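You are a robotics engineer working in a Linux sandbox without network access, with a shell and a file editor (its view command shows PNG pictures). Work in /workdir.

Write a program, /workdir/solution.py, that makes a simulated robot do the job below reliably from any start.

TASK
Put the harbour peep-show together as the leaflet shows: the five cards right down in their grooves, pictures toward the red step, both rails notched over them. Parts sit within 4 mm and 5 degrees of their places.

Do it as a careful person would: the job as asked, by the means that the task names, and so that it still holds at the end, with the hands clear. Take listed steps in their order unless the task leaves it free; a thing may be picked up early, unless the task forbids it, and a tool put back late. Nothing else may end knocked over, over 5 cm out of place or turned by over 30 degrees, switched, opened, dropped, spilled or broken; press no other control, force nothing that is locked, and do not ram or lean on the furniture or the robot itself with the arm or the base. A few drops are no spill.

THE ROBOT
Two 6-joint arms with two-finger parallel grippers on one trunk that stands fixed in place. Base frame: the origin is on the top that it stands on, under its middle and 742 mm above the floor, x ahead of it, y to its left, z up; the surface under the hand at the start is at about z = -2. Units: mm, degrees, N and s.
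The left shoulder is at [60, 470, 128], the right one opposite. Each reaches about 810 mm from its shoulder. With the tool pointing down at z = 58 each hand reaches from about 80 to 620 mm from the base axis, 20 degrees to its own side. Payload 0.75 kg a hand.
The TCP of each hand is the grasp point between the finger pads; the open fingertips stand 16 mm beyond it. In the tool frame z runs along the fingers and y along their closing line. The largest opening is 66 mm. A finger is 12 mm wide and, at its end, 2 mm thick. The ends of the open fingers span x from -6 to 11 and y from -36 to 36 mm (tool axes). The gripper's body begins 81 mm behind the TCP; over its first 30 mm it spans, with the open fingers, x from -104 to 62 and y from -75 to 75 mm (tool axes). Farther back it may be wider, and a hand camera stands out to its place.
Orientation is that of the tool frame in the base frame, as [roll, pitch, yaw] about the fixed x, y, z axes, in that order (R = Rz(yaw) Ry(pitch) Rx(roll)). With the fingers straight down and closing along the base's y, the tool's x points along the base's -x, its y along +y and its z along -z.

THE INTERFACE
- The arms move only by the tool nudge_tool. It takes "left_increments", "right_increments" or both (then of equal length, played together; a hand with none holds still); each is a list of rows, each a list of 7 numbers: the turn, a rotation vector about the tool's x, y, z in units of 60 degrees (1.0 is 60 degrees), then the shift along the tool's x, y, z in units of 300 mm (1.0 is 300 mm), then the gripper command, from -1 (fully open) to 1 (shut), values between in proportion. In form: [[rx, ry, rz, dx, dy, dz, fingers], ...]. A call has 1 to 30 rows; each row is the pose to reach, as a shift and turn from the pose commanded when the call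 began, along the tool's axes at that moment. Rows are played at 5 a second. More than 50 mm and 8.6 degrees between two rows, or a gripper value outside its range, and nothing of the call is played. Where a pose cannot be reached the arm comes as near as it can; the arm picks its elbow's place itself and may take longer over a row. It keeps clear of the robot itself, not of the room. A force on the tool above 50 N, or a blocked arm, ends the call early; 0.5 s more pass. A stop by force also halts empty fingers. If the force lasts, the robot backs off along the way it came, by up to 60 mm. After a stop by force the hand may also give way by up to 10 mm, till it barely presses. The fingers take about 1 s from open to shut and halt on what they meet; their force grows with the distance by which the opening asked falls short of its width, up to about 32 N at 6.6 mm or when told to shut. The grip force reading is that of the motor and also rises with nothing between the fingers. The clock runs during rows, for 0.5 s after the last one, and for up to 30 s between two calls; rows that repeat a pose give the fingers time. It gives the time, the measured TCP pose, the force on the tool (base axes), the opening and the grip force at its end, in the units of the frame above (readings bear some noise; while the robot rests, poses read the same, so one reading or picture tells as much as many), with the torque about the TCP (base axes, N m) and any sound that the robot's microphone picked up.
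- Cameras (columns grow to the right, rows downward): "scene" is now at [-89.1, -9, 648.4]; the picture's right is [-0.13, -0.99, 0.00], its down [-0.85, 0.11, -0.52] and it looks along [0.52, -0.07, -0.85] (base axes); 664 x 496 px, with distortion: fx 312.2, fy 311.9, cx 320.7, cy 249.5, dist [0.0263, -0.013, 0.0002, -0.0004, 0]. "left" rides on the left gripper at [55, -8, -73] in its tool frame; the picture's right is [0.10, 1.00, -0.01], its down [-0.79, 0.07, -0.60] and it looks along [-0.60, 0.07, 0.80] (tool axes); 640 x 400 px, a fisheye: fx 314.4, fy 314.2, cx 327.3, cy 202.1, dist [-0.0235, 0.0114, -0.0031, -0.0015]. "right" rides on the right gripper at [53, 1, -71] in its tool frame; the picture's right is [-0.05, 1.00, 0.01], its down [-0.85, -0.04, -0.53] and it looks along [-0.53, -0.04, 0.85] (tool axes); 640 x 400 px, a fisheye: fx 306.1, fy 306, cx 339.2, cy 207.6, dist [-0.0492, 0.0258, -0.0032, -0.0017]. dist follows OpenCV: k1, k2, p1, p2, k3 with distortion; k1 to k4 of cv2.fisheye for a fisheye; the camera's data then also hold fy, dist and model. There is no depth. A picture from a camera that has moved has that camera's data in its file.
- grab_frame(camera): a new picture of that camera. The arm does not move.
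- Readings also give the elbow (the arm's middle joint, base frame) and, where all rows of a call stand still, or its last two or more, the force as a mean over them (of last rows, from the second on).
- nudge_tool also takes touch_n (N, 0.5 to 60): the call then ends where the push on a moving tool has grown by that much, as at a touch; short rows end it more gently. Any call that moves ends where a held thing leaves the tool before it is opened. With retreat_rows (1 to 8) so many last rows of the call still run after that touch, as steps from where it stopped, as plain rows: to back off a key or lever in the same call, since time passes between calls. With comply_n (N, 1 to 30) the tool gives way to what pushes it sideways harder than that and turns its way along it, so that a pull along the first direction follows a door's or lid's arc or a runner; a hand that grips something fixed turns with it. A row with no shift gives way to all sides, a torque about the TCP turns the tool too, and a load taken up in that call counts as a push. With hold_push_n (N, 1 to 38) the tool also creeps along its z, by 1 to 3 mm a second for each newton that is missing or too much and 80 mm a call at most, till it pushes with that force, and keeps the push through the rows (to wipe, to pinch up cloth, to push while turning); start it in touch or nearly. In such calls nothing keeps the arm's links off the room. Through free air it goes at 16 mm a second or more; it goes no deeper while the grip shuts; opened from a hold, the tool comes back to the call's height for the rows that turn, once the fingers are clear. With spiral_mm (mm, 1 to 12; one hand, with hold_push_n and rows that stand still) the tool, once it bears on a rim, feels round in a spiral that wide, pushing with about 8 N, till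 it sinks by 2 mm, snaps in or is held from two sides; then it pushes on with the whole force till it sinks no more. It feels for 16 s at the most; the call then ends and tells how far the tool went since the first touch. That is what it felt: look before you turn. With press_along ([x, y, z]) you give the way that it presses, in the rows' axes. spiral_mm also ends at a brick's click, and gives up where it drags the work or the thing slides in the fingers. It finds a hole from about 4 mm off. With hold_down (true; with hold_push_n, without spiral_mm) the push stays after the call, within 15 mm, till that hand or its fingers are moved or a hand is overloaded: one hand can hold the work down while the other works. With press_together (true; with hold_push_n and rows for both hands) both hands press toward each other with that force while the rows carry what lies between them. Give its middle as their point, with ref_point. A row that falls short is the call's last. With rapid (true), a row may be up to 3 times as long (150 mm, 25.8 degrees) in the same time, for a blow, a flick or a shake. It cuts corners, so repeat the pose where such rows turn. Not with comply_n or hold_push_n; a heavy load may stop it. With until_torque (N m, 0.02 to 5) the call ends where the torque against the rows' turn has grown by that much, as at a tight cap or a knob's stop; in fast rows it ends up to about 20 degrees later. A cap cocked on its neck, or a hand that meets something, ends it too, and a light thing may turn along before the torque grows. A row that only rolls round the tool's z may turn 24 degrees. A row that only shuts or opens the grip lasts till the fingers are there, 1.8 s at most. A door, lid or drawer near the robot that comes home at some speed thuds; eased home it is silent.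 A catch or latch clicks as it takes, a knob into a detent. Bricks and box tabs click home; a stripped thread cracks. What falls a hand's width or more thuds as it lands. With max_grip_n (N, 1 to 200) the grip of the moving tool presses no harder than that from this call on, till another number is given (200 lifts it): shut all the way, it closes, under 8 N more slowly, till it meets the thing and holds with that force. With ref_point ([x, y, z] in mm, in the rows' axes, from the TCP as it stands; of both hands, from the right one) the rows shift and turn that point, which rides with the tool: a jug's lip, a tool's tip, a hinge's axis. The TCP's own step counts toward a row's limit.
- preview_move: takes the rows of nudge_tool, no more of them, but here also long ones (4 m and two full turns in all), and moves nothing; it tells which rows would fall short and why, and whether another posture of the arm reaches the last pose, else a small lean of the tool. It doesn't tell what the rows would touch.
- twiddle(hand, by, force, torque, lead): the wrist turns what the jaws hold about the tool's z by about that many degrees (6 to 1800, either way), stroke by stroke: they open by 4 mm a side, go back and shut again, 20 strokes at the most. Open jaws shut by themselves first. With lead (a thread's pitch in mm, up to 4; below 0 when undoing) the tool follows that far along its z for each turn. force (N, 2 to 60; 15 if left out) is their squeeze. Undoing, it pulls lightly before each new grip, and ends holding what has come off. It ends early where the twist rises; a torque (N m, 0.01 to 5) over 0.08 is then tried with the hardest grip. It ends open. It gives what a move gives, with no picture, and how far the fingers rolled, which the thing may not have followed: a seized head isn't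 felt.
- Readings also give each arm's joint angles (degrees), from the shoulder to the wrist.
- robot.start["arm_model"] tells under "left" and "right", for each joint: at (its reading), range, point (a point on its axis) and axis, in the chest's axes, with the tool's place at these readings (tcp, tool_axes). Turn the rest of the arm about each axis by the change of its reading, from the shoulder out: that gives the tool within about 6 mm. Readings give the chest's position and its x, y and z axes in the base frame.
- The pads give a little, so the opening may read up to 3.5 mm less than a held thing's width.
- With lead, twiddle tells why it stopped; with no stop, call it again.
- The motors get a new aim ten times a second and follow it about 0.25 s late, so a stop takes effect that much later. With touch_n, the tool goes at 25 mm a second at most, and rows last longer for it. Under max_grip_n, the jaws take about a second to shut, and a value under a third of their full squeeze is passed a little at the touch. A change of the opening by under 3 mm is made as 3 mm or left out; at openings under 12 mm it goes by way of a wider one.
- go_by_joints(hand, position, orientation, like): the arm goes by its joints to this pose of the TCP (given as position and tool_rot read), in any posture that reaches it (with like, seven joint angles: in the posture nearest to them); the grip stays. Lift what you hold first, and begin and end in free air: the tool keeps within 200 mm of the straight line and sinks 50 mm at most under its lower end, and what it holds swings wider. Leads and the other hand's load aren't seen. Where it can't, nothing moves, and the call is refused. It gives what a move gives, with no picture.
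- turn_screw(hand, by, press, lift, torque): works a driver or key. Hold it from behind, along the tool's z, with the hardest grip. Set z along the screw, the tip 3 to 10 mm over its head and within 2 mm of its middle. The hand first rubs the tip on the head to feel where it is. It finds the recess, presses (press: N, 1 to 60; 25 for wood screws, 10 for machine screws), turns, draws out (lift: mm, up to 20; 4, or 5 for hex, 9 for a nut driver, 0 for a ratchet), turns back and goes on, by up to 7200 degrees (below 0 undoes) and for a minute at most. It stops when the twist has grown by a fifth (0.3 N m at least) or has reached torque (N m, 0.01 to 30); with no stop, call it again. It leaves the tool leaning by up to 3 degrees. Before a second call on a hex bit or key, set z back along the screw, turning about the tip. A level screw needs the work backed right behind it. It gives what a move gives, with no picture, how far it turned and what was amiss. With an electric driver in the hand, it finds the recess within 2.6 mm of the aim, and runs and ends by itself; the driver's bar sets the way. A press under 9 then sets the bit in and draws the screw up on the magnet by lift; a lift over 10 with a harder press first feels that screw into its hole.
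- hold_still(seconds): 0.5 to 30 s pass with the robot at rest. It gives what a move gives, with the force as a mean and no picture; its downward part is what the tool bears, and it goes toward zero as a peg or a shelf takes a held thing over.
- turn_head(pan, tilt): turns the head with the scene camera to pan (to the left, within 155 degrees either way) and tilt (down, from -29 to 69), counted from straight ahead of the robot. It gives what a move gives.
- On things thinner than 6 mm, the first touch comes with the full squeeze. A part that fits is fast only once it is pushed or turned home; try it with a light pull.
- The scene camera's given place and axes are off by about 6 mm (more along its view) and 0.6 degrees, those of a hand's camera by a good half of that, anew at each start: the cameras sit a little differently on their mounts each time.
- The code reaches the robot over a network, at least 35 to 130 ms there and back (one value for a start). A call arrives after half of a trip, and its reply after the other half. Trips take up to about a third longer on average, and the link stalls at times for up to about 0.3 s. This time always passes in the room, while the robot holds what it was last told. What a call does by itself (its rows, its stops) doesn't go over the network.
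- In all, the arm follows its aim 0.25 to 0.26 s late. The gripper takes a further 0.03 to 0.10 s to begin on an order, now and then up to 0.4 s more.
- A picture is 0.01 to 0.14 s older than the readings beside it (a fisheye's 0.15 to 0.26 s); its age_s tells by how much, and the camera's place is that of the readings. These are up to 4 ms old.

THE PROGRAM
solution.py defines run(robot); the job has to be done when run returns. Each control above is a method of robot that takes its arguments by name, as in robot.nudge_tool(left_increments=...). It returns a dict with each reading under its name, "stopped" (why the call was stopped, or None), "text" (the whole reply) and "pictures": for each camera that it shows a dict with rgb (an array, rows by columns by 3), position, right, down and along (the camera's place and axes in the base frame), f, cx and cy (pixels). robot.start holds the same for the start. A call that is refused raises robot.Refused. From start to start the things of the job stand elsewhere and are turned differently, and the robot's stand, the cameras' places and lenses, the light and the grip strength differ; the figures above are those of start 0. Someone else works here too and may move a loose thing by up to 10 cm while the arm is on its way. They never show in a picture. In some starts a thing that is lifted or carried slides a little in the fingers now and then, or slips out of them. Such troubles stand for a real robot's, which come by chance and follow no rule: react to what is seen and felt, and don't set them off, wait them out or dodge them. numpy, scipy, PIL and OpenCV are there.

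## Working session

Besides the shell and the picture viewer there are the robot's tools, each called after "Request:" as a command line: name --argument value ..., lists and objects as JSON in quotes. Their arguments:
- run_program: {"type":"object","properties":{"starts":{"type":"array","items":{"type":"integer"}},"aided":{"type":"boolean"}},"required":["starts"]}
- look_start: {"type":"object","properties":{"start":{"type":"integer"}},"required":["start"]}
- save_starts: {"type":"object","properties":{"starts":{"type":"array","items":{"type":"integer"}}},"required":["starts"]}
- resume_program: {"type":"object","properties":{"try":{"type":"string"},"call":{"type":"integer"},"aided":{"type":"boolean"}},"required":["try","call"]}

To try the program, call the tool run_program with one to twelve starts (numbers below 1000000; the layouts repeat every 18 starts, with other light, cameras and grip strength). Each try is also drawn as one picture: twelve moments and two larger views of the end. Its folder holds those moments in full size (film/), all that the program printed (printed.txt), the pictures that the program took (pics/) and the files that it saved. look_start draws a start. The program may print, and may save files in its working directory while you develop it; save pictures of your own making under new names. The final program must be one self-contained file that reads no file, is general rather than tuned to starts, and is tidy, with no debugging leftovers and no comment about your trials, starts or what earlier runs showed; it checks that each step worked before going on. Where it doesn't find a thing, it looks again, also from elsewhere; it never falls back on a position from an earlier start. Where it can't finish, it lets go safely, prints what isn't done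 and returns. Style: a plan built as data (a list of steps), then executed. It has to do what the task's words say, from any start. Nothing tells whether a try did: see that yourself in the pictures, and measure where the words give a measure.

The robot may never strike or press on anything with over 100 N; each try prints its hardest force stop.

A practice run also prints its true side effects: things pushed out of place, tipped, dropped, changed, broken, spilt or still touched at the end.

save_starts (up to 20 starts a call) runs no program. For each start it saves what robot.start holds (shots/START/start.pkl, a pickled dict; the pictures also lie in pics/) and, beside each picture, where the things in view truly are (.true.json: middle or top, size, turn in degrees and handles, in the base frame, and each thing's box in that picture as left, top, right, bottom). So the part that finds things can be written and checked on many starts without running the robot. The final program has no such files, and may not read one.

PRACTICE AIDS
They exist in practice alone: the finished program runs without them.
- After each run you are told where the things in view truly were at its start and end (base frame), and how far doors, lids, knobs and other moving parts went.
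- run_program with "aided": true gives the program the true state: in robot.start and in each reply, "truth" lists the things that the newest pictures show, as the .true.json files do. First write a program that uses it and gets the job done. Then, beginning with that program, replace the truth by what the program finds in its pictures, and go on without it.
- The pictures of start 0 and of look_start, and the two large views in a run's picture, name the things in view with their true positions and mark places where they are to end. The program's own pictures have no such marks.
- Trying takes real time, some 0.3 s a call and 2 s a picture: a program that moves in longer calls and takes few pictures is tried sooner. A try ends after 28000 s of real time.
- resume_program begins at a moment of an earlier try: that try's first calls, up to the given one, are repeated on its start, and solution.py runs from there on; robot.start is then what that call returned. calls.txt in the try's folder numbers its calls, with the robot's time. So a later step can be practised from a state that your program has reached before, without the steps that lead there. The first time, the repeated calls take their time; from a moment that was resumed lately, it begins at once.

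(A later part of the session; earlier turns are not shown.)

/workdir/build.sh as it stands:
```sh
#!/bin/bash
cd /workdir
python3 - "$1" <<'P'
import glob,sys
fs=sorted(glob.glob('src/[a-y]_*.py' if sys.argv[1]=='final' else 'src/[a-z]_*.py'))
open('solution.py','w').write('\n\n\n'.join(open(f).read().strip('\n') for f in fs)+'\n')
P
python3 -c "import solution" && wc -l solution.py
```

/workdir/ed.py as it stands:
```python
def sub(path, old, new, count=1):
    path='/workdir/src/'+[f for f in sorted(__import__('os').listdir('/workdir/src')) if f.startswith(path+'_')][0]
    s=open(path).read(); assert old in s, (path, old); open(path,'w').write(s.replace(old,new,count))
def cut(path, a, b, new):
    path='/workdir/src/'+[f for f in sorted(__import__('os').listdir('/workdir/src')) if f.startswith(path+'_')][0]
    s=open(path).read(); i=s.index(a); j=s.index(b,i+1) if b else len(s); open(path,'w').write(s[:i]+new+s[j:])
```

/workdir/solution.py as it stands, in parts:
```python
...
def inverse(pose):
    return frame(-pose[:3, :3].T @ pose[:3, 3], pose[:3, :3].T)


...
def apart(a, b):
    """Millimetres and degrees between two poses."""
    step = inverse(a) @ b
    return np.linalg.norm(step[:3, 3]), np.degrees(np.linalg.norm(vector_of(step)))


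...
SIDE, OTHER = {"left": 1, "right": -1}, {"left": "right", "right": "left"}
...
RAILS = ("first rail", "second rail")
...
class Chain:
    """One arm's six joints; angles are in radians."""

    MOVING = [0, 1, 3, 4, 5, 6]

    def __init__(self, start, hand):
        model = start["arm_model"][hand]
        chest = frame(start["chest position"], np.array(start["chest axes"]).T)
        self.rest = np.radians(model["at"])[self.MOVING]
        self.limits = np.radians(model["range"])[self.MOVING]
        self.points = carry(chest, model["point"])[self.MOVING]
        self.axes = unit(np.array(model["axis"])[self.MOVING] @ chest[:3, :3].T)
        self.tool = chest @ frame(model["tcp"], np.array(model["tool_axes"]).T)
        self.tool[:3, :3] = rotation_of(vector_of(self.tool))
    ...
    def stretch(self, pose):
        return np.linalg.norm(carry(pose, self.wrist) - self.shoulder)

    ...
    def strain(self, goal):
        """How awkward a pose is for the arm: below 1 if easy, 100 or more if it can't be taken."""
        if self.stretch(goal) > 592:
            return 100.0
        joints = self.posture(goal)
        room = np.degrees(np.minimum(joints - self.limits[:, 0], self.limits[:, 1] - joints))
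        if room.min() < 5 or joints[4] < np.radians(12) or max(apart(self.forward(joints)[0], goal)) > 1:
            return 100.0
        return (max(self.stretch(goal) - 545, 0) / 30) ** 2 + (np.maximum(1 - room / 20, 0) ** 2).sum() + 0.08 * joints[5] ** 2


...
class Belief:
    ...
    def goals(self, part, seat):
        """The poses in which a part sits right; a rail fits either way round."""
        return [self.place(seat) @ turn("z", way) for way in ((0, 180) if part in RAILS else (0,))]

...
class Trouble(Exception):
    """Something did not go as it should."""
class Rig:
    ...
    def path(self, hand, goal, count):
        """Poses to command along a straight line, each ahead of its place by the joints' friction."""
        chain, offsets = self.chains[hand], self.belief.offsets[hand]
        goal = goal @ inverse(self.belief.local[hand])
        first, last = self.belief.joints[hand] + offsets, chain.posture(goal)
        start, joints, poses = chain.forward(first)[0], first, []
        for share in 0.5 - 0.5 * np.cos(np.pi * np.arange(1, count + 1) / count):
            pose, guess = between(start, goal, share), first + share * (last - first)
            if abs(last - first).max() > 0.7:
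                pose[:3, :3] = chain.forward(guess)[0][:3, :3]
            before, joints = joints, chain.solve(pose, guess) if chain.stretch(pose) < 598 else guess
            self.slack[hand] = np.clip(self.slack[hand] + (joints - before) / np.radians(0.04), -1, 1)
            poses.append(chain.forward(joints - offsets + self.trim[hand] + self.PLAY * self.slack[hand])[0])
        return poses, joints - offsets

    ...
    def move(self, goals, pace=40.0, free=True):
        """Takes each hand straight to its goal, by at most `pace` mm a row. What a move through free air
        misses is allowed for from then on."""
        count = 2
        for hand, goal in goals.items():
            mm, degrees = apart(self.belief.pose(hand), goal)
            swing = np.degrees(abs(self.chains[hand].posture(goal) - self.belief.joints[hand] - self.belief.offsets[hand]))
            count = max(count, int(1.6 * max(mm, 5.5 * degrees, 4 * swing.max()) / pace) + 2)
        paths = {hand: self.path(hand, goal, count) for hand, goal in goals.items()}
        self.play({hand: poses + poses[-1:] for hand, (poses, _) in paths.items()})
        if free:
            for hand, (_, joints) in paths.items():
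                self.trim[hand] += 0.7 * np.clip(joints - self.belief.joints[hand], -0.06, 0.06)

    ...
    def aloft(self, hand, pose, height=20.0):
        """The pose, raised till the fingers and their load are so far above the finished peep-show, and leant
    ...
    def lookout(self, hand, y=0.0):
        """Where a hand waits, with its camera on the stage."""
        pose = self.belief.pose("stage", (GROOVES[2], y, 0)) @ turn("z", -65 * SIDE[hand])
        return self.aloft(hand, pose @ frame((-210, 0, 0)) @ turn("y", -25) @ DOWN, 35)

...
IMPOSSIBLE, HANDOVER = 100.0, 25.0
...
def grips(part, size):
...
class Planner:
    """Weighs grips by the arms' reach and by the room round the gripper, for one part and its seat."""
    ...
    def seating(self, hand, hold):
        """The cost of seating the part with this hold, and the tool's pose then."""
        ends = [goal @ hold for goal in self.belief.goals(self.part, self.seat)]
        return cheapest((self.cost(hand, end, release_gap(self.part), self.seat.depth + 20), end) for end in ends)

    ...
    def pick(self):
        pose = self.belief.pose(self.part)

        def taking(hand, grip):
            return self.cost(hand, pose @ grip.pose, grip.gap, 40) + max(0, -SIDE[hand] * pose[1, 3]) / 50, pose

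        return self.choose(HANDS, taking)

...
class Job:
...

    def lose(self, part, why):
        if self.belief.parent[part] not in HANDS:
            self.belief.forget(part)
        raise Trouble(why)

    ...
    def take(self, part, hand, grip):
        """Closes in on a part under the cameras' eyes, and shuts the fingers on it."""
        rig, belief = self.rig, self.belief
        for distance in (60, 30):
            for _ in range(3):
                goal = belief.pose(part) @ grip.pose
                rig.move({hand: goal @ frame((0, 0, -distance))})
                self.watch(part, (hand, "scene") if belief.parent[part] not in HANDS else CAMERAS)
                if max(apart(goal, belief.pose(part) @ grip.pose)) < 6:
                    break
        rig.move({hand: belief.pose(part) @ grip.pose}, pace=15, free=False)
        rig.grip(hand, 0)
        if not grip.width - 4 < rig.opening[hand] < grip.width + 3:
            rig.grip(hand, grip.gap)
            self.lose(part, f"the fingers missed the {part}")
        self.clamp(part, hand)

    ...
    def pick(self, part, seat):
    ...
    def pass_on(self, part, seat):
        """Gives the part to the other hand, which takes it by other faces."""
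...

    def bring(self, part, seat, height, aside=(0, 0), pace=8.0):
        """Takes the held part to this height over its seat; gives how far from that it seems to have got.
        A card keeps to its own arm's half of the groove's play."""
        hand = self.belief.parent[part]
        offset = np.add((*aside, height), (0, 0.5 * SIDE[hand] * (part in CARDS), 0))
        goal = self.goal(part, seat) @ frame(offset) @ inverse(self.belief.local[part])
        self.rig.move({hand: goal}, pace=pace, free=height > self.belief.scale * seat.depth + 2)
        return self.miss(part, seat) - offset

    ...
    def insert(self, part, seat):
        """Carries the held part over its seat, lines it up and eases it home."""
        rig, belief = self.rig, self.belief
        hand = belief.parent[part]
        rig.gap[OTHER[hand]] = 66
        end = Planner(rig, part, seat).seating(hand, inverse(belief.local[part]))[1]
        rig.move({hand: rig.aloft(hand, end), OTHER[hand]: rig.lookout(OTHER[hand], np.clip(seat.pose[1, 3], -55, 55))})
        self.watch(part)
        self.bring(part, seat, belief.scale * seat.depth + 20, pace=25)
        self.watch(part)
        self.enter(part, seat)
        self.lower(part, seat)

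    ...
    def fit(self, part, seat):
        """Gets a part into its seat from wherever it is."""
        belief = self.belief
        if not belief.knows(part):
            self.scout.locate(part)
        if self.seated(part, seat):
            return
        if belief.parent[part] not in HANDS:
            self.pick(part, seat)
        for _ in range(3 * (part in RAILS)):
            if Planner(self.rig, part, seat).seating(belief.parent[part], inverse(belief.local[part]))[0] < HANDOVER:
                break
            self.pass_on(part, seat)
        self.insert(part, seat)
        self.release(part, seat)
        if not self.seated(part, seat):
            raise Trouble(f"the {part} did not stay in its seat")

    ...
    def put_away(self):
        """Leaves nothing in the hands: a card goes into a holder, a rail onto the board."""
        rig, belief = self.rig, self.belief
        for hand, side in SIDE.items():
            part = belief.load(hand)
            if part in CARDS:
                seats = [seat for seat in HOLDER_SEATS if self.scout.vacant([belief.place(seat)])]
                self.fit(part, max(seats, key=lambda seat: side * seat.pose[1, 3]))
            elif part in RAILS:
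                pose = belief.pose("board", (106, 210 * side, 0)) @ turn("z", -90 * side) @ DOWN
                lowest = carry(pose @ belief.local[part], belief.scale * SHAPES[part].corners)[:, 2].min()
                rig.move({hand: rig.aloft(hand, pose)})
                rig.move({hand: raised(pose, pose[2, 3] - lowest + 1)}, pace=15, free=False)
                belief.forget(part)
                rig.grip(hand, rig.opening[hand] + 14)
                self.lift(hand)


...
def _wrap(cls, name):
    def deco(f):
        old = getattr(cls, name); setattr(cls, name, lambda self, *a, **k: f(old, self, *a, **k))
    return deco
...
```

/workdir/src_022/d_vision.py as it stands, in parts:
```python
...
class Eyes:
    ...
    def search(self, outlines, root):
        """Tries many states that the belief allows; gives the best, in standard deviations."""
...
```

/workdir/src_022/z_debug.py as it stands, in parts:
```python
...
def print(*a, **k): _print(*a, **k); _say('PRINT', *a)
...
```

```bash
cd /workdir && ls runs | tail -50 | tr '\n' ' '; python3 - <<'E'
import glob,re,numpy as np
for f in sorted(glob.glob('runs/*/log.txt')):
    if not re.search(r'runs/(01[2378]|022)',f): continue
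    for i,l in enumerate(open(f)):
        m=re.search(r'mv t\d+ \w \[([^]]*)\] err \[([^]]*)\]',l)
        if m:
            e=np.array(m.group(2).split(),float)
            if np.linalg.norm(e)>13: print(f,i,l[:110].strip())
E
```

```text
018_start207 018_start208 018_start209 018_start32 018_start63 019_start0 019_start1 019_start10 019_start2 019_start3 019_start4 019_start5 019_start6 019_start7 019_start8 020_start0 020_start3 020_start61 020_start7 021_start0 021_start1 021_start2 021_start3 021_start30 021_start5 021_start6 021_start7 022_start0 022_start11 022_start12 022_start13 022_start14 022_start16 022_start3 022_start30 022_start6 022_start61 022_start7 022_start9 023_start1 023_start13 023_start15 023_start2 023_start5 023_start8 024_start1 024_start15 024_start17 024_start2 024_start8 runs/012_start21/log.txt 11 mv t16 r [480. -79. 293.] err [  1.3   2.6 -13.5] [-1.5  0.8 -0.3] F [-4.4, -7.3, -4.4] o 66.0 trim [-0.4 -0
runs/017_start63/log.txt 393 mv t301 l [ 88. 475. 168.] err [-26.5 -50.8   0. ] [ -2.4  -0.8 -41.3] F [-0.9, -2.9, 2.1] o 66.0 trim [-0.8
runs/017_start63/log.txt 403 mv t315 l [ 66. 331.  68.] err [-0.3  0.1 24.5] [ 0.4  0.4 -0.2] F [-0.6, -0.8, 3.8] o 41.9 trim [ 0.4 -1.2
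runs/017_start63/log.txt 414 mv t337 l [ 66. 331.  68.] err [ 0.2 -0.4 24.4] [ 0.2  0.4 -0. ] F [-0.5, 0.2, 3.4] o 41.9 trim [ 0.3 -1.9 -
runs/017_start63/log.txt 425 mv t358 l [ 66. 331.  68.] err [-1.3 -1.9 15.9] [ 0.2  0.9 -0.1] F [-1.0, -0.7, 2.9] o 41.9 trim [-0.4 -2.7
runs/017_start63/log.txt 436 mv t380 l [ 66. 331.  68.] err [-1.8 -0.1 23.5] [0.2 1.2 0.6] F [-0.9, 0.2, 2.3] o 41.9 trim [-1.3 -3.3 -2.3
runs/017_start63/log.txt 447 mv t402 l [ 66. 331.  68.] err [-0.8  0.  23.4] [0.1 1.4 0.6] F [-0.1, -1.0, 2.6] o 41.9 trim [-2.5 -4.  -2.
runs/018_start201/log.txt 11 mv t16 r [481. -81. 293.] err [  1.3   3.3 -13.2] [-1.4  0.8  0.1] F [-6.0, -7.4, -3.5] o 65.9 trim [-0.3 -0
runs/022_start12/log.txt 13 mv t17 r [404.  -6. 292.] err [  1.1   2.4 -13.4] [-1.6  0.9 -0.1] F [-3.6, -8.6, -4.3] o 66.1 trim [-0.2 -0
runs/022_start3/log.txt 11 mv t17 r [481. -80. 296.] err [  2.1   1.9 -14. ] [-1.6  1.3 -0. ] F [-5.1, -7.3, -4.4] o 66.1 trim [-0.4 -0
runs/022_start30/log.txt 11 mv t16 r [403.  -4. 293.] err [  2.4   1.3 -12.8] [-1.3  1.1 -0.1] F [-4.1, -9.7, -4.2] o 65.9 trim [-0.2 -0
```

```bash
cd /workdir && rm -rf src_024 && cp -r src src_024 && python3 - <<'E'
from ed import *
sub('c','''    MOVING = [0, 1, 3, 4, 5, 6]
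''','''    MOVING = [0, 1, 3, 4, 5, 6]
    REACH = 598.0
''')
sub('c','if self.stretch(goal) > 592:','if self.stretch(goal) > self.REACH - 6:')
sub('e','chain.stretch(pose) < 598 else','chain.stretch(pose) < chain.REACH else')
sub('e','''        for hand, goal in goals.items():
            mm, degrees''','''        for hand, goal in goals.items():
            if self.chains[hand].stretch(goal) > Chain.REACH - 2:
                raise Trouble(f"a place is out of the {hand} hand's reach")
            mm, degrees''')
sub('h','''                if max(apart(goal, belief.pose(part) @ grip.pose)) < 6:
                    break
''','''                change = max(apart(goal, belief.pose(part) @ grip.pose))
                if change > 25:
                    raise Trouble(f"the {part} has moved")
                if change < 6:
                    break
''')
sub('h','''    def lose(self, part, why):''','''    def seating(self, part, seat):
        """The cost of seating the part as it is held, and the hand's pose then."""
        return Planner(self.rig, part, seat).seating(self.belief.parent[part], inverse(self.belief.local[part]))

    def lose(self, part, why):''')
sub('h','''    def bring(self, part''','''    def regrip(self, part, seat):
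        """Changes a hold that won't do for this seat: a rail goes to the other hand, a card by way of a holder."""
        for _ in range(3):
            cost = self.seating(part, seat)[0]
            if part in RAILS and cost >= HANDOVER:
                self.pass_on(part, seat)
            elif seat.owner == "stage" and cost >= IMPOSSIBLE:
                self.put_away()
                self.pick(part, seat)
            else:
                return

    def bring(self, part''')
sub('h','''        end = Planner(rig, part, seat).seating(hand, inverse(belief.local[part]))[1]
        rig.move({hand: rig.aloft(hand, end), OTHER[hand]: rig.lookout(OTHER[hand], np.clip(seat.pose[1, 3], -55, 55))})
''','''        rig.move({hand: rig.aloft(hand, self.seating(part, seat)[1]),
                  OTHER[hand]: rig.lookout(OTHER[hand], np.clip(seat.pose[1, 3], -55, 55))})
''')
cut('h','''        for _ in range(3 * (part in RAILS)):''','''        self.insert(part, seat)
        self.release''','''        self.regrip(part, seat)
''')
sub('h','''self.fit(part, max(seats, key=lambda seat: side * seat.pose[1, 3]))''','''self.fit(part, min(seats, key=lambda seat: self.seating(part, seat)[0] - side * seat.pose[1, 3]))''')
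E
cat > fault2.py <<'E'

# ================================================================ fault injection (development only)
_F = dict(done=set())
def _once(k):
    if k in _F['done']: return False
    _F['done'].add(k); return True
@_wrap(Planner, 'pick')
def _(old, s):
    hand, grip, pose = old(s)
    if s.part in ('yellow', 'blue') and _once(s.part):
        bad = [g for g in grips(s.part, s.belief.scale) if s.cost(hand, pose @ g.pose, g.gap, 40) < 8 and s.seating(hand, g.pose)[0] >= IMPOSSIBLE and g.pose[:3, 0] @ grip.pose[:3, 0] > 0]
        if bad:
            print('(bad grip)', s.part)
            return hand, min(bad, key=lambda g: g.seating), pose
    return hand, grip, pose
E
./build.sh && cat fault2.py >> solution.py && python3 -c "import solution"
```

```text
1591 solution.py
```

Request:
run_program --starts '[8,3,12]'

```text
start 8: the program ran to its end; ended at 490 s after 461 calls; force stops 0; side effects: none; picture: runs/025_start8/film.png
truly, at the start (base frame, mm): yellow sky card middle [391.0, -283.0, 60.0], turned -96.0 degrees; green hills card middle [248.0, 139.0, 52.0], turned -96.0 degrees; red houses card middle [435.0, 128.0, 54.0], turned -96.0 degrees; blue boat card middle [291.0, -263.0, 57.0], turned -96.0 degrees; purple curtain card middle [338.0, 113.0, 60.0], turned -96.0 degrees; notched rail middle [235.0, -259.0, 20.0], turned 176.0 degrees; notched rail middle [130.0, -275.0, 17.0], turned -116.0 degrees; grooved stage middle [263.0, -67.0, 30.0], turned -96.0 degrees; peep-show board middle [320.0, -73.0, 12.0], turned -96.0 degrees; peep-show leaflet middle [589.0, -69.0, 127.0], turned -97.0 degrees
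truly, at the end (base frame, mm): yellow sky card middle [320.0, -73.0, 71.0], turned -96.0 degrees; green hills card middle [295.0, -68.0, 63.0], turned -96.0 degrees; red houses card middle [269.0, -66.0, 66.0], turned -96.0 degrees; blue boat card middle [243.0, -64.0, 68.0], turned -96.0 degrees; purple curtain card middle [217.0, -62.0, 71.0], turned -96.0 degrees; notched rail middle [263.0, -115.0, 121.0], turned 84.0 degrees; notched rail middle [274.0, -19.0, 121.0], turned 84.0 degrees; grooved stage middle [263.0, -67.0, 30.0], turned -96.0 degrees; peep-show board middle [320.0, -73.0, 12.0], turned -96.0 degrees; peep-show leaflet middle [589.0, -69.0, 127.0], turned -97.0 degrees
(bad grip) yellow
(bad grip) blue
The peep-show is together.
cpu 97 looks 98

start 3: the program ran to its end; ended at 505 s after 464 calls; force stops 0; side effects: none; picture: runs/025_start3/film.png
truly, at the start (base frame, mm): yellow sky card middle [450.0, -294.0, 67.0], turned -91.0 degrees; green hills card middle [262.0, 126.0, 58.0], turned -91.0 degrees; red houses card middle [455.0, 133.0, 61.0], turned -91.0 degrees; blue boat card middle [344.0, -283.0, 63.0], turned -91.0 degrees; purple curtain card middle [360.0, 108.0, 67.0], turned -91.0 degrees; notched rail middle [282.0, -304.0, 25.0], turned -179.0 degrees; notched rail middle [133.0, -273.0, 12.0], turned -59.0 degrees; grooved stage middle [297.0, -84.0, 35.0], turned -91.0 degrees; peep-show board middle [356.0, -85.0, 17.0], turned -91.0 degrees; peep-show leaflet middle [626.0, -88.0, 131.0], turned -91.0 degrees; yellow t-shirt middle [377.0, -712.0, 35.0], its own corners (two of the hem, then the upper outer ends) [[315.0, -716.0, 4.0], [369.0, -717.0, 5.0], [409.0, -814.0, 4.0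], [325.0, -641.0, 4.0]], the middle of its top edge [469.0, -726.0, 7.0], 20% lying open; round brush middle [775.0, -206.0, 247.0], turned -2.0 degrees; round brush middle [805.0, -251.0, 254.0], turned -2.0 degrees; shirt tray middle [373.0, -725.0, 29.0], turned -91.0 degrees; grey stoneware pot middle [812.0, -212.0, 196.0], turned -2.0 degrees; round brush middle [818.0, -176.0, 239.0], turned -2.0 degrees
truly, at the end (base frame, mm): yellow sky card middle [357.0, -86.0, 78.0], turned -91.0 degrees; green hills card middle [330.0, -83.0, 69.0], turned -91.0 degrees; red houses card middle [303.0, -83.0, 72.0], turned -91.0 degrees; blue boat card middle [276.0, -85.0, 74.0], turned -91.0 degrees; purple curtain card middle [249.0, -85.0, 78.0], turned -91.0 degrees; notched rail middle [303.0, -135.0, 130.0], turned 89.0 degrees; notched rail middle [304.0, -35.0, 130.0], turned -91.0 degrees; grooved stage middle [297.0, -85.0, 35.0], turned -91.0 degrees; peep-show board middle [356.0, -85.0, 17.0], turned -91.0 degrees
(bad grip) yellow
(bad grip) blue
[fir 4]The peep-show is together.
cpu 96 looks 99

start 12: the program ran to its end; ended at 522 s after 473 calls; force stops 0; side effects: none; picture: runs/025_start12/film.png
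truly, at the start (base frame, mm): yellow sky card middle [394.0, -225.0, 63.0], turned -85.0 degrees; green hills card middle [174.0, 164.0, 54.0], turned -85.0 degrees; red houses card middle [360.0, 189.0, 57.0], turned -85.0 degrees; blue boat card middle [291.0, -224.0, 59.0], turned -85.0 degrees; purple curtain card middle [270.0, 156.0, 63.0], turned -85.0 degrees; notched rail middle [227.0, -255.0, 23.0], turned -164.0 degrees; notched rail middle [128.0, -265.0, 18.0], turned 72.0 degrees; peep-show board middle [284.0, -31.0, 15.0], turned -85.0 degrees; grooved stage middle [227.0, -36.0, 32.0], turned -85.0 degrees; peep-show leaflet middle [553.0, -9.0, 129.0], turned -85.0 degrees; round brush middle [720.0, -142.0, 236.0], turned 17.0 degrees; round brush middle [759.0, -172.0, 243.0], turned 17.0 degrees; grey stoneware pot middle [754.0, -136.0, 189.0], turned 17.0 degrees; round brush middle [749.0, -103.0, 229.0], turned 17.0 degrees
truly, at the end (base frame, mm): yellow sky card middle [285.0, -31.0, 74.0], turned -85.0 degrees; green hills card middle [258.0, -31.0, 65.0], turned -85.0 degrees; red houses card middle [232.0, -33.0, 68.0], turned -85.0 degrees; blue boat card middle [206.0, -37.0, 70.0], turned -85.0 degrees; purple curtain card middle [180.0, -40.0, 74.0], turned -85.0 degrees; notched rail middle [237.0, -84.0, 124.0], turned 95.0 degrees; notched rail middle [228.0, 14.0, 124.0], turned -85.0 degrees; grooved stage middle [227.0, -35.0, 32.0], turned -85.0 degrees; peep-show board middle [284.0, -31.0, 15.0], turned -85.0 degrees
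(bad grip) yellow
(bad grip) blue
The peep-show is together.
cpu 96 looks 99
```

```bash
cd /workdir && ./build.sh final && cp solution.py good_final_026.py && ls runs/025_start8 && grep -n "open(\|pickle\|import " solution.py; python3 -m pyflakes solution.py 2>&1 | head
```

```text
1503 solution.py
calls.txt
film
film.png
log.txt
looks.pkl
pics
printed.txt
solution.py
6:import copy
7:from collections import namedtuple
8:from functools import lru_cache
9:from itertools import combinations, product
11:import cv2
12:import numpy as np
13:from scipy.optimize import linear_sum_assignment
14:from scipy.spatial import ConvexHull
15:from scipy.spatial.transform import Rotation
python3.13: No module named pyflakes
```

Request:
run_program --starts '[210,211,212,213,214,215,216,217,218,219,220,221]'

```text
start 210: the program ran to its end; ended at 438 s after 378 calls; force stops 0; side effects: none; picture: runs/026_start210/film.png
truly, at the start (base frame, mm): yellow sky card middle [394.0, -225.0, 63.0], turned -85.0 degrees; green hills card middle [174.0, 164.0, 54.0], turned -85.0 degrees; red houses card middle [360.0, 189.0, 57.0], turned -85.0 degrees; blue boat card middle [291.0, -224.0, 59.0], turned -85.0 degrees; purple curtain card middle [270.0, 156.0, 63.0], turned -85.0 degrees; notched rail middle [227.0, -255.0, 23.0], turned -164.0 degrees; notched rail middle [128.0, -265.0, 18.0], turned 72.0 degrees; peep-show board middle [284.0, -31.0, 15.0], turned -85.0 degrees; grooved stage middle [227.0, -36.0, 32.0], turned -85.0 degrees; peep-show leaflet middle [553.0, -9.0, 129.0], turned -85.0 degrees; round brush middle [719.0, -142.0, 236.0], turned 17.0 degrees; sap green pigment jar middle [782.0, 107.0, 187.0], turned 75.0 degrees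; round brush middle [749.0, -103.0, 229.0], turned 17.0 degrees
truly, at the end (base frame, mm): yellow sky card middle [285.0, -31.0, 74.0], turned -85.0 degrees; green hills card middle [259.0, -31.0, 65.0], turned -85.0 degrees; red houses card middle [233.0, -33.0, 68.0], turned -85.0 degrees; blue boat card middle [206.0, -37.0, 70.0], turned -85.0 degrees; purple curtain card middle [181.0, -40.0, 74.0], turned -85.0 degrees; notched rail middle [237.0, -83.0, 124.0], turned 95.0 degrees; notched rail middle [229.0, 14.0, 124.0], turned 95.0 degrees; grooved stage middle [227.0, -36.0, 32.0], turned -85.0 degrees; peep-show board middle [284.0, -31.0, 15.0], turned -85.0 degrees
The peep-show is together.

start 211: the program ran to its end; ended at 463 s after 395 calls; force stops 0; side effects: none; picture: runs/026_start211/film.png
truly, at the start (base frame, mm): yellow sky card middle [423.0, -270.0, 68.0], turned -97.0 degrees; green hills card middle [278.0, 176.0, 59.0], turned -97.0 degrees; red houses card middle [475.0, 162.0, 62.0], turned -97.0 degrees; blue boat card middle [316.0, -248.0, 64.0], turned -97.0 degrees; purple curtain card middle [375.0, 148.0, 68.0], turned -97.0 degrees; notched rail middle [264.0, -257.0, 26.0], turned 160.0 degrees; notched rail middle [129.0, -195.0, 20.0], turned 125.0 degrees; grooved stage middle [291.0, -41.0, 36.0], turned -97.0 degrees; peep-show board middle [350.0, -48.0, 18.0], turned -97.0 degrees; peep-show leaflet middle [618.0, -80.0, 132.0], turned -97.0 degrees
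truly, at the end (base frame, mm): yellow sky card middle [352.0, -48.0, 80.0], turned -97.0 degrees; green hills card middle [325.0, -42.0, 71.0], turned -97.0 degrees; red houses card middle [297.0, -40.0, 74.0], turned -97.0 degrees; blue boat card middle [269.0, -38.0, 76.0], turned -97.0 degrees; purple curtain card middle [242.0, -35.0, 80.0], turned -97.0 degrees; notched rail middle [291.0, -92.0, 133.0], turned -97.0 degrees; notched rail middle [303.0, 10.0, 133.0], turned -97.0 degrees; grooved stage middle [291.0, -40.0, 36.0], turned -97.0 degrees; peep-show board middle [350.0, -48.0, 18.0], turned -97.0 degrees
Could not notch the right rail over the cards: a move ended early (stopped in row 1 (right hand): the held thing left the tool; the commanded pose is now the measured one).
The peep-show is together.

start 212: the program ran to its end; ended at 407 s after 377 calls; force stops 0; side effects: none; picture: runs/026_start212/film.png
truly, at the start (base frame, mm): yellow sky card middle [377.0, -266.0, 63.0], turned -92.0 degrees; green hills card middle [200.0, 156.0, 54.0], turned -92.0 degrees; red houses card middle [392.0, 158.0, 57.0], turned -92.0 degrees; blue boat card middle [272.0, -253.0, 59.0], turned -92.0 degrees; purple curtain card middle [294.0, 136.0, 63.0], turned -92.0 degrees; notched rail middle [198.0, -276.0, 22.0], turned 169.0 degrees; notched rail middle [82.0, -277.0, 16.0], turned 77.0 degrees; peep-show board middle [288.0, -56.0, 14.0], turned -92.0 degrees; grooved stage middle [230.0, -54.0, 32.0], turned -92.0 degrees; peep-show leaflet middle [558.0, -66.0, 128.0], turned -92.0 degrees; round brush middle [768.0, -234.0, 252.0], turned -52.0 degrees
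truly, at the end (base frame, mm): yellow sky card middle [289.0, -55.0, 74.0], turned -92.0 degrees; green hills card middle [262.0, -52.0, 66.0], turned -92.0 degrees; red houses card middle [235.0, -52.0, 69.0], turned -92.0 degrees; blue boat card middle [209.0, -53.0, 71.0], turned -92.0 degrees; purple curtain card middle [182.0, -52.0, 74.0], turned -92.0 degrees; notched rail middle [234.0, -103.0, 126.0], turned 88.0 degrees; notched rail middle [237.0, -3.0, 126.0], turned -91.0 degrees; grooved stage middle [230.0, -53.0, 32.0], turned -92.0 degrees; peep-show board middle [288.0, -56.0, 14.0], turned -92.0 degrees
The peep-show is together.

start 213: the program ran to its end; ended at 417 s after 371 calls; force stops 0; side effects: none; picture: runs/026_start213/film.png
truly, at the start (base frame, mm): yellow sky card middle [427.0, -243.0, 61.0], turned -91.0 degrees; green hills card middle [250.0, 164.0, 53.0], turned -91.0 degrees; red houses card middle [436.0, 168.0, 56.0], turned -91.0 degrees; blue boat card middle [325.0, -231.0, 58.0], turned -91.0 degrees; purple curtain card middle [343.0, 145.0, 61.0], turned -91.0 degrees; notched rail middle [279.0, -231.0, 22.0], turned 170.0 degrees; notched rail middle [177.0, -244.0, 20.0], turned 144.0 degrees; grooved stage middle [281.0, -40.0, 31.0], turned -91.0 degrees; peep-show board middle [338.0, -41.0, 14.0], turned -91.0 degrees; peep-show leaflet middle [612.0, -60.0, 129.0], turned -93.0 degrees; yellow t-shirt middle [352.0, -668.0, 33.0], its own corners (two of the hem, then the upper outer ends) [[290.0, -672.0, 2.0], [344.0, -673.0, 2.0], [383.0, -770.0, 1.0], [301.0, -597.0, 1.0]], the middle of its top edge [444.0, -683.0, 4.0], 20% lying open; round brush middle [819.0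, -174.0, 257.0], turned -47.0 degrees
truly, at the end (base frame, mm): yellow sky card middle [339.0, -40.0, 73.0], turned -91.0 degrees; green hills card middle [313.0, -38.0, 64.0], turned -91.0 degrees; red houses card middle [287.0, -38.0, 67.0], turned -91.0 degrees; blue boat card middle [261.0, -39.0, 69.0], turned -91.0 degrees; purple curtain card middle [235.0, -38.0, 73.0], turned -91.0 degrees; notched rail middle [286.0, -87.0, 122.0], turned -91.0 degrees; notched rail middle [287.0, 9.0, 122.0], turned -91.0 degrees; grooved stage middle [281.0, -39.0, 31.0], turned -91.0 degrees; peep-show board middle [338.0, -41.0, 14.0], turned -91.0 degrees
The peep-show is together.

start 214: the program ran to its end; ended at 445 s after 381 calls; force stops 0; side effects: none; picture: runs/026_start214/film.png
truly, at the start (base frame, mm): yellow sky card middle [401.0, -198.0, 61.0], turned -87.0 degrees; green hills card middle [187.0, 209.0, 53.0], turned -87.0 degrees; red houses card middle [379.0, 228.0, 56.0], turned -87.0 degrees; blue boat card middle [294.0, -194.0, 58.0], turned -87.0 degrees; purple curtain card middle [285.0, 197.0, 61.0], turned -87.0 degrees; notched rail middle [249.0, -195.0, 20.0], turned 179.0 degrees; notched rail middle [166.0, -171.0, 20.0], turned 151.0 degrees; grooved stage middle [235.0, 1.0, 30.0], turned -87.0 degrees; peep-show board middle [294.0, 4.0, 12.0], turned -87.0 degrees; peep-show leaflet middle [569.0, -55.0, 126.0], turned -86.0 degrees; round brush middle [723.0, -112.0, 231.0], turned -32.0 degrees; round brush middle [727.0, -160.0, 238.0], turned -32.0 degrees; sap green pigment jar middle [736.0, 160.0, 184.0], turned 163.0 degrees; grey stoneware pot middle [750.0, -133.0, 185.0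], turned -32.0 degrees; round brush middle [771.0, -108.0, 224.0], turned -32.0 degrees
truly, at the end (base frame, mm): yellow sky card middle [296.0, 3.0, 73.0], turned -87.0 degrees; green hills card middle [269.0, 4.0, 64.0], turned -87.0 degrees; red houses card middle [242.0, 2.0, 67.0], turned -87.0 degrees; blue boat card middle [215.0, -1.0, 69.0], turned -87.0 degrees; purple curtain card middle [188.0, -3.0, 73.0], turned -87.0 degrees; notched rail middle [239.0, 50.0, 124.0], turned 93.0 degrees; notched rail middle [245.0, -50.0, 124.0], turned -87.0 degrees; grooved stage middle [236.0, 0.0, 30.0], turned -87.0 degrees; peep-show board middle [294.0, 4.0, 12.0], turned -87.0 degrees; peep-show leaflet middle [569.0, -55.0, 126.0], turned -86.0 degrees
Could not notch the right rail over the cards: a place is out of the right hand's reach.
Could not take the hands clear: a place is out of the right hand's reach.
The peep-show is together.

start 215: the program ran to its end; ended at 428 s after 396 calls; force stops 0; side effects: none; picture: runs/026_start215/film.png
truly, at the start (base frame, mm): yellow sky card middle [443.0, -229.0, 65.0], turned -84.0 degrees; green hills card middle [206.0, 177.0, 56.0], turned -84.0 degrees; red houses card middle [401.0, 205.0, 59.0], turned -84.0 degrees; blue boat card middle [334.0, -230.0, 62.0], turned -84.0 degrees; purple curtain card middle [304.0, 169.0, 65.0], turned -84.0 degrees; notched rail middle [282.0, -250.0, 23.0], turned 2.0 degrees; notched rail middle [170.0, -242.0, 20.0], turned -115.0 degrees; grooved stage middle [265.0, -33.0, 33.0], turned -84.0 degrees; peep-show board middle [325.0, -28.0, 15.0], turned -84.0 degrees; peep-show leaflet middle [593.0, -2.0, 129.0],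 turned -84.0 degrees
truly, at the end (base frame, mm): yellow sky card middle [326.0, -27.0, 77.0], turned -84.0 degrees; green hills card middle [298.0, -28.0, 68.0], turned -84.0 degrees; red houses card middle [271.0, -31.0, 71.0], turned -85.0 degrees; blue boat card middle [243.0, -36.0, 73.0], turned -84.0 degrees; purple curtain card middle [216.0, -38.0, 77.0], turned -84.0 degrees; notched rail middle [276.0, -84.0, 130.0], turned -84.0 degrees; notched rail middle [265.0, 19.0, 130.0], turned -84.0 degrees; grooved stage middle [265.0, -33.0, 33.0], turned -84.0 degrees; peep-show board middle [325.0, -28.0, 15.0], turned -84.0 degrees
The peep-show is together.

start 216: the program ran to its end; ended at 419 s after 379 calls; force stops 0; side effects: none; picture: runs/026_start216/film.png
truly, at the start (base frame, mm): yellow sky card middle [402.0, -212.0, 65.0], turned -85.0 degrees; green hills card middle [175.0, 179.0, 56.0], turned -85.0 degrees; red houses card middle [363.0, 206.0, 59.0], turned -85.0 degrees; blue boat card middle [297.0, -212.0, 61.0], turned -85.0 degrees; purple curtain card middle [270.0, 171.0, 65.0], turned -85.0 degrees; notched rail middle [248.0, -230.0, 24.0], turned -19.0 degrees; notched rail middle [142.0, -235.0, 22.0], turned -117.0 degrees; peep-show board middle [289.0, -18.0, 16.0], turned -85.0 degrees; grooved stage middle [231.0, -23.0, 34.0], turned -85.0 degrees; peep-show leaflet middle [558.0, 6.0, 131.0], turned -87.0 degrees; round brush middle [753.0, -101.0, 246.0], turned 48.0 degrees; round brush middle [758.0, -48.0, 238.0], turned 48.0 degrees
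truly, at the end (base frame, mm): yellow sky card middle [290.0, -18.0, 76.0], turned -85.0 degrees; green hills card middle [263.0, -18.0, 68.0], turned -85.0 degrees; red houses card middle [237.0, -21.0, 70.0], turned -85.0 degrees; blue boat card middle [210.0, -25.0, 73.0], turned -85.0 degrees; purple curtain card middle [184.0, -28.0, 76.0], turned -85.0 degrees; notched rail middle [241.0, -71.0, 127.0], turned -85.0 degrees; notched rail middle [232.0, 26.0, 127.0], turned -84.0 degrees; grooved stage middle [231.0, -23.0, 34.0], turned -85.0 degrees; peep-show board middle [289.0, -18.0, 16.0], turned -85.0 degrees
The peep-show is together.

start 217: the program ran to its end; ended at 409 s after 393 calls; force stops 0; side effects: none; picture: runs/026_start217/film.png
truly, at the start (base frame, mm): yellow sky card middle [409.0, -236.0, 63.0], turned -89.0 degrees; green hills card middle [208.0, 174.0, 55.0], turned -89.0 degrees; red houses card middle [399.0, 187.0, 57.0], turned -89.0 degrees; blue boat card middle [303.0, -229.0, 59.0], turned -89.0 degrees; purple curtain card middle [303.0, 159.0, 63.0], turned -89.0 degrees; notched rail middle [206.0, -202.0, 22.0], turned 144.0 degrees; notched rail middle [108.0, -237.0, 9.0], turned -38.0 degrees; peep-show board middle [308.0, -32.0, 14.0], turned -89.0 degrees; grooved stage middle [250.0, -34.0, 32.0], turned -89.0 degrees; peep-show leaflet middle [576.0, -51.0, 129.0], turned -89.0 degrees
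truly, at the end (base frame, mm): yellow sky card middle [309.0, -32.0, 75.0], turned -89.0 degrees; green hills card middle [282.0, -30.0, 66.0], turned -89.0 degrees; red houses card middle [255.0, -31.0, 69.0], turned -89.0 degrees; blue boat card middle [229.0, -34.0, 71.0], turned -89.0 degrees; purple curtain card middle [202.0, -34.0, 75.0], turned -89.0 degrees; notched rail middle [256.0, -83.0, 126.0], turned -89.0 degrees; notched rail middle [254.0, 17.0, 126.0], turned 92.0 degrees; grooved stage middle [250.0, -33.0, 32.0], turned -89.0 degrees; peep-show board middle [308.0, -32.0, 14.0], turned -89.0 degrees
The peep-show is together.

start 218: the program ran to its end; ended at 411 s after 372 calls; force stops 0; side effects: none; picture: runs/026_start218/film.png
truly, at the start (base frame, mm): yellow sky card middle [399.0, -297.0, 66.0], turned -95.0 degrees; green hills card middle [242.0, 135.0, 57.0], turned -95.0 degrees; red houses card middle [435.0, 128.0, 60.0], turned -95.0 degrees; blue boat card middle [294.0, -278.0, 62.0], turned -95.0 degrees; purple curtain card middle [335.0, 110.0, 66.0], turned -95.0 degrees; notched rail middle [210.0, -298.0, 24.0], turned 13.0 degrees; notched rail middle [90.0, -206.0, 11.0], turned -59.0 degrees; grooved stage middle [261.0, -77.0, 34.0], turned -95.0 degrees; peep-show board middle [320.0, -82.0, 16.0], turned -95.0 degrees; peep-show leaflet middle [589.0, -105.0, 131.0], turned -95.0 degrees
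truly, at the end (base frame, mm): yellow sky card middle [321.0, -82.0, 77.0], turned -95.0 degrees; green hills card middle [294.0, -77.0, 68.0], turned -95.0 degrees; red houses card middle [267.0, -76.0, 71.0], turned -95.0 degrees; blue boat card middle [240.0, -75.0, 73.0], turned -95.0 degrees; purple curtain card middle [214.0, -73.0, 77.0], turned -95.0 degrees; notched rail middle [263.0, -127.0, 129.0], turned -95.0 degrees; notched rail middle [271.0, -28.0, 129.0], turned -94.0 degrees; grooved stage middle [261.0, -77.0, 34.0], turned -95.0 degrees; peep-show board middle [320.0, -82.0, 16.0], turned -95.0 degrees
The peep-show is together.

start 219: the program ran to its end; ended at 446 s after 403 calls; force stops 0; side effects: none; picture: runs/026_start219/film.png
truly, at the start (base frame, mm): yellow sky card middle [450.0, -294.0, 67.0], turned -91.0 degrees; green hills card middle [262.0, 126.0, 58.0], turned -91.0 degrees; red houses card middle [455.0, 133.0, 61.0], turned -91.0 degrees; blue boat card middle [343.0, -283.0, 63.0], turned -91.0 degrees; purple curtain card middle [360.0, 108.0, 67.0], turned -91.0 degrees; notched rail middle [282.0, -304.0, 25.0], turned -179.0 degrees; notched rail middle [133.0, -273.0, 12.0], turned -59.0 degrees; grooved stage middle [297.0, -84.0, 35.0], turned -91.0 degrees; peep-show board middle [356.0, -85.0, 17.0], turned -91.0 degrees; peep-show leaflet middle [626.0, -88.0, 131.0], turned -91.0 degrees
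truly, at the end (base frame, mm): yellow sky card middle [357.0, -85.0, 78.0], turned -91.0 degrees; green hills card middle [330.0, -82.0, 69.0], turned -91.0 degrees; red houses card middle [303.0, -82.0, 72.0], turned -91.0 degrees; blue boat card middle [276.0, -84.0, 74.0], turned -91.0 degrees; purple curtain card middle [249.0, -84.0, 78.0], turned -91.0 degrees; notched rail middle [303.0, -134.0, 130.0], turned 89.0 degrees; notched rail middle [304.0, -34.0, 130.0], turned -91.0 degrees; grooved stage middle [297.0, -84.0, 35.0], turned -91.0 degrees; peep-show board middle [356.0, -85.0, 17.0], turned -91.0 degrees
The peep-show is together.

start 220: the program ran to its end; ended at 406 s after 383 calls; force stops 0; side effects: none; picture: runs/026_start220/film.png
truly, at the start (base frame, mm): yellow sky card middle [403.0, -248.0, 61.0], turned -96.0 degrees; green hills card middle [258.0, 170.0, 52.0], turned -96.0 degrees; red houses card middle [443.0, 160.0, 55.0], turned -96.0 degrees; blue boat card middle [302.0, -229.0, 57.0], turned -96.0 degrees; purple curtain card middle [347.0, 145.0, 61.0], turned -96.0 degrees; notched rail middle [240.0, -246.0, 21.0], turned -19.0 degrees; notched rail middle [130.0, -208.0, 16.0], turned 47.0 degrees; grooved stage middle [274.0, -35.0, 30.0], turned -96.0 degrees; peep-show board middle [330.0, -40.0, 13.0], turned -96.0 degrees; peep-show leaflet middle [598.0, -60.0, 128.0], turned -93.0 degrees; round brush middle [739.0, -211.0, 237.0], turned -12.0 degrees
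truly, at the end (base frame, mm): yellow sky card middle [331.0, -39.0, 72.0], turned -96.0 degrees; green hills card middle [305.0, -34.0, 63.0], turned -96.0 degrees; red houses card middle [279.0, -33.0, 66.0], turned -96.0 degrees; blue boat card middle [254.0, -32.0, 68.0], turned -96.0 degrees; purple curtain card middle [228.0, -30.0, 72.0], turned -96.0 degrees; notched rail middle [275.0, -82.0, 121.0], turned -95.0 degrees; notched rail middle [284.0, 14.0, 121.0], turned 85.0 degrees; grooved stage middle [274.0, -34.0, 30.0], turned -96.0 degrees; peep-show board middle [330.0, -40.0, 13.0], turned -96.0 degrees
The peep-show is together.

start 221: the program ran to its end; ended at 403 s after 371 calls; force stops 0; side effects: none; picture: runs/026_start221/film.png
truly, at the start (base frame, mm): yellow sky card middle [406.0, -220.0, 58.0], turned -85.0 degrees; green hills card middle [175.0, 182.0, 50.0], turned -85.0 degrees; red houses card middle [368.0, 208.0, 52.0], turned -85.0 degrees; blue boat card middle [299.0, -220.0, 55.0], turned -85.0 degrees; purple curtain card middle [272.0, 173.0, 58.0], turned -85.0 degrees; notched rail middle [238.0, -252.0, 17.0], turned -6.0 degrees; notched rail middle [178.0, -209.0, 17.0], turned 29.0 degrees; peep-show board middle [290.0, -20.0, 9.0], turned -85.0 degrees; grooved stage middle [231.0, -26.0, 27.0], turned -85.0 degrees; peep-show leaflet middle [568.0, -20.0, 123.0], turned -85.0 degrees; round brush middle [735.0, -194.0, 251.0], turned -51.0 degrees; round brush middle [749.0, -139.0, 243.0], turned -51.0 degrees; grey stoneware pot middle [769.0, -173.0, 189.0], turned -51.0 degrees; round brush middle [789.0, -204.0, 227.0], turned -51.0 degrees; round brush middle [802.0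, -153.0, 235.0], turned -51.0 degrees
truly, at the end (base frame, mm): yellow sky card middle [291.0, -20.0, 70.0], turned -85.0 degrees; green hills card middle [264.0, -20.0, 61.0], turned -85.0 degrees; red houses card middle [237.0, -23.0, 64.0], turned -85.0 degrees; blue boat card middle [210.0, -28.0, 66.0], turned -85.0 degrees; purple curtain card middle [183.0, -30.0, 70.0], turned -85.0 degrees; notched rail middle [241.0, -76.0, 122.0], turned -85.0 degrees; notched rail middle [232.0, 26.0, 122.0], turned -85.0 degrees; grooved stage middle [231.0, -26.0, 27.0], turned -85.0 degrees; peep-show board middle [290.0, -20.0, 9.0], turned -85.0 degrees
The peep-show is together.
```

View /workdir/runs/026_start214/film.png

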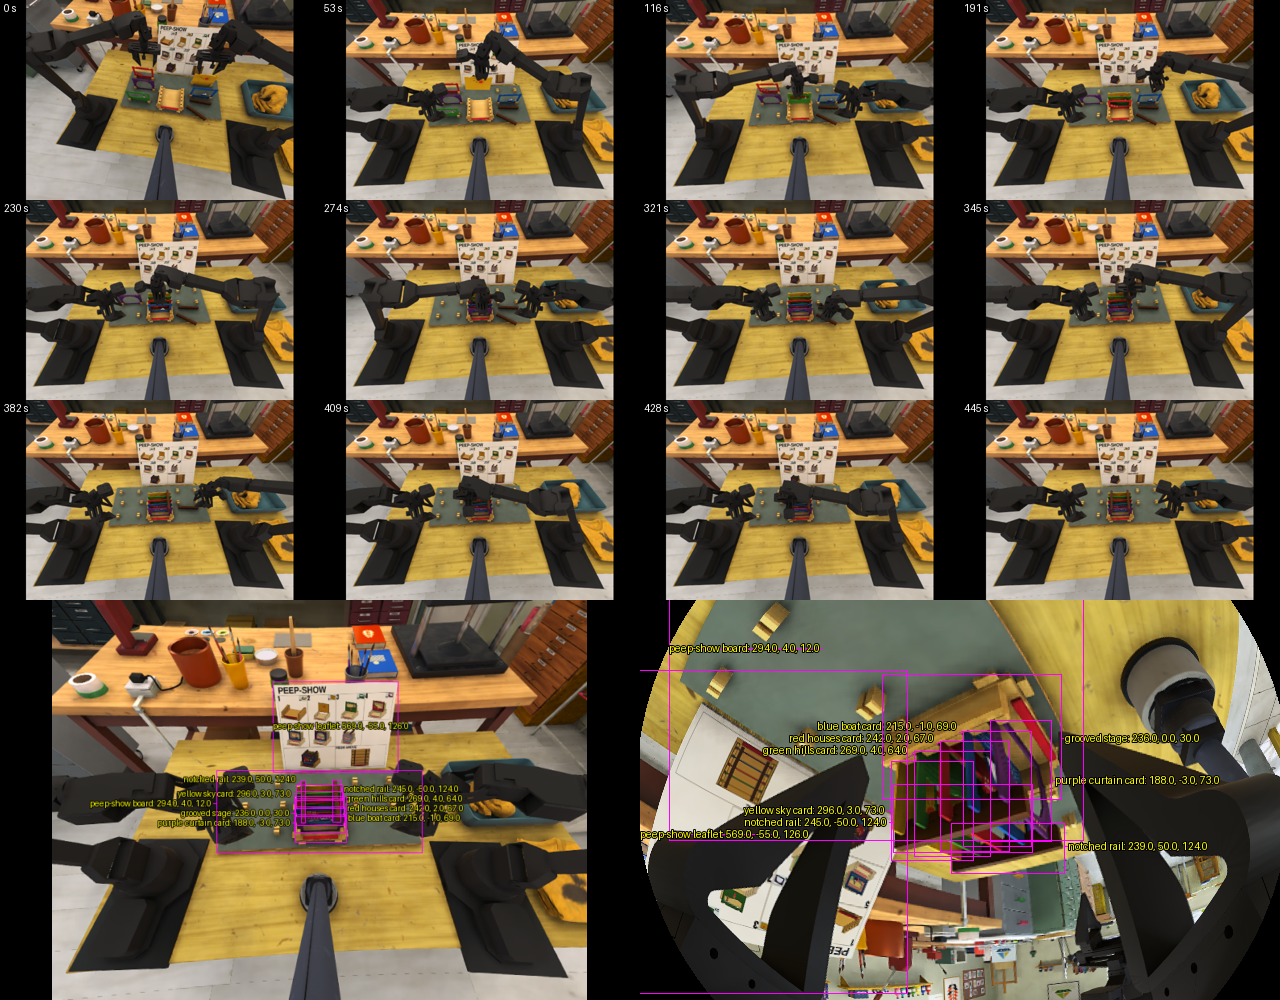

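```bash
cd /workdir && sed -n 255,330p runs/026_start214/calls.txt | cut -c1-110 | grep -v grab_frame | head -40; ls runs/026_start214/pics | wc -l; ./build.sh
```

```text
255 278.8 s nudge_tool
259 283.2 s nudge_tool
266 293.0 s nudge_tool
273 301.2 s nudge_tool
277 311.0 s nudge_tool
278 315.6 s nudge_tool
279 316.6 s nudge_tool
280 318.5 s nudge_tool
283 320.7 s nudge_tool
286 323.1 s nudge_tool
287 325.0 s nudge_tool
288 329.9 s nudge_tool
289 334.5 s nudge_tool
290 337.7 s nudge_tool
294 341.3 s nudge_tool
298 344.8 s nudge_tool
302 348.2 s nudge_tool
303 349.4 s nudge_tool
304 350.7 s nudge_tool
305 351.9 s nudge_tool
309 355.1 s nudge_tool
310 356.4 s nudge_tool
311 357.9 s nudge_tool
315 361.2 s nudge_tool
316 363.2 s nudge_tool
320 369.6 s nudge_tool
321 375.8 s nudge_tool
322 380.0 s nudge_tool
323 381.8 s nudge_tool
326 383.9 s nudge_tool
329 386.4 s nudge_tool
330 388.0 s nudge_tool
426
1591 solution.py
```

Request:
run_program --starts '[214]'

```text
start 214: the program ran to its end; ended at 444 s after 381 calls; force stops 0; side effects: none; picture: runs/027_start214/film.png
truly, at the start (base frame, mm): yellow sky card middle [401.0, -198.0, 61.0], turned -87.0 degrees; green hills card middle [187.0, 209.0, 53.0], turned -87.0 degrees; red houses card middle [379.0, 228.0, 56.0], turned -87.0 degrees; blue boat card middle [294.0, -194.0, 58.0], turned -87.0 degrees; purple curtain card middle [285.0, 197.0, 61.0], turned -87.0 degrees; notched rail middle [249.0, -195.0, 20.0], turned 179.0 degrees; notched rail middle [166.0, -171.0, 20.0], turned 151.0 degrees; grooved stage middle [235.0, 1.0, 30.0], turned -87.0 degrees; peep-show board middle [294.0, 4.0, 12.0], turned -87.0 degrees; peep-show leaflet middle [569.0, -55.0,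 126.0], turned -86.0 degrees; round brush middle [723.0, -112.0, 231.0], turned -32.0 degrees; round brush middle [727.0, -160.0, 238.0], turned -32.0 degrees; sap green pigment jar middle [736.0, 160.0, 184.0], turned 163.0 degrees; grey stoneware pot middle [750.0, -133.0, 185.0], turned -32.0 degrees; round brush middle [771.0, -108.0, 224.0], turned -32.0 degrees
truly, at the end (base frame, mm): yellow sky card middle [295.0, 4.0, 73.0], turned -87.0 degrees; green hills card middle [268.0, 5.0, 64.0], turned -87.0 degrees; red houses card middle [241.0, 3.0, 67.0], turned -87.0 degrees; blue boat card middle [214.0, -1.0, 69.0], turned -87.0 degrees; purple curtain card middle [187.0, -2.0, 73.0], turned -87.0 degrees; notched rail middle [239.0, 51.0, 124.0], turned 93.0 degrees; notched rail middle [244.0, -49.0, 125.0], turned -86.0 degrees; grooved stage middle [235.0, 1.0, 30.0], turned -87.0 degrees; peep-show board middle [294.0, 4.0, 12.0], turned -87.0 degrees; peep-show leaflet middle [569.0, -55.0, 126.0], turned -86.0 degrees
The peep-show is together.
cpu 90 looks 81
```

```bash
cd /workdir && sed -n 273,294p runs/026_start214/calls.txt | cut -c1-150; ls runs/026_start214/pics | sed -n 300,345p | tr '\n' ' '; grep -n "CHOOSE\|INSERT" runs/027_start214/log.txt | tail -4
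```

```text
273 301.2 s nudge_tool
274 301.4 s grab_frame
275 301.5 s grab_frame
276 301.7 s grab_frame
277 311.0 s nudge_tool
278 315.6 s nudge_tool
279 316.6 s nudge_tool
280 318.5 s nudge_tool
281 318.6 s grab_frame
282 318.8 s grab_frame
283 320.7 s nudge_tool
284 320.8 s grab_frame
285 320.9 s grab_frame
286 323.1 s nudge_tool
287 325.0 s nudge_tool
288 329.9 s nudge_tool
289 334.5 s nudge_tool
290 337.7 s nudge_tool
291 337.8 s grab_frame
292 338.0 s grab_frame
293 338.2 s grab_frame
294 341.3 s nudge_tool
281_left.png 282_right.json 282_right.png 283_scene.json 283_scene.png 284_left.json 284_left.png 285_right.json 285_right.png 286_scene.json 286_scene.png 288_left.json 288_left.png 289_right.json 289_right.png 290_scene.json 290_scene.png 296_right.json 296_right.png 297_scene.json 297_scene.png 299_right.json 299_right.png 300_scene.json 300_scene.png 306_left.json 306_left.png 307_right.json 307_right.png 309_scene.json 309_scene.png 311_left.json 311_left.png 312_right.json 312_right.png 313_scene.json 313_scene.png 315_left.json 315_left.png 316_right.json 316_right.png 317_scene.json 317_scene.png 322_left.json 322_left.png 323_right.json 375:CHOOSE second rail right [   0.    17.    26.8 -127.3  127.3    0. ] [11.6 42.   0.   3. ] [ 161.  -174.3    3.3   -0.7    0.7  150.7]
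390:INSERT second rail
430:CHOOSE first rail right [   0.   -20.    25.5 -119.3 -119.3  -15.7] [11.6 42.   0.6  2.1] [ 243.8 -199.1    2.8   -0.2   -0.4   -1.8]
445:INSERT first rail
```

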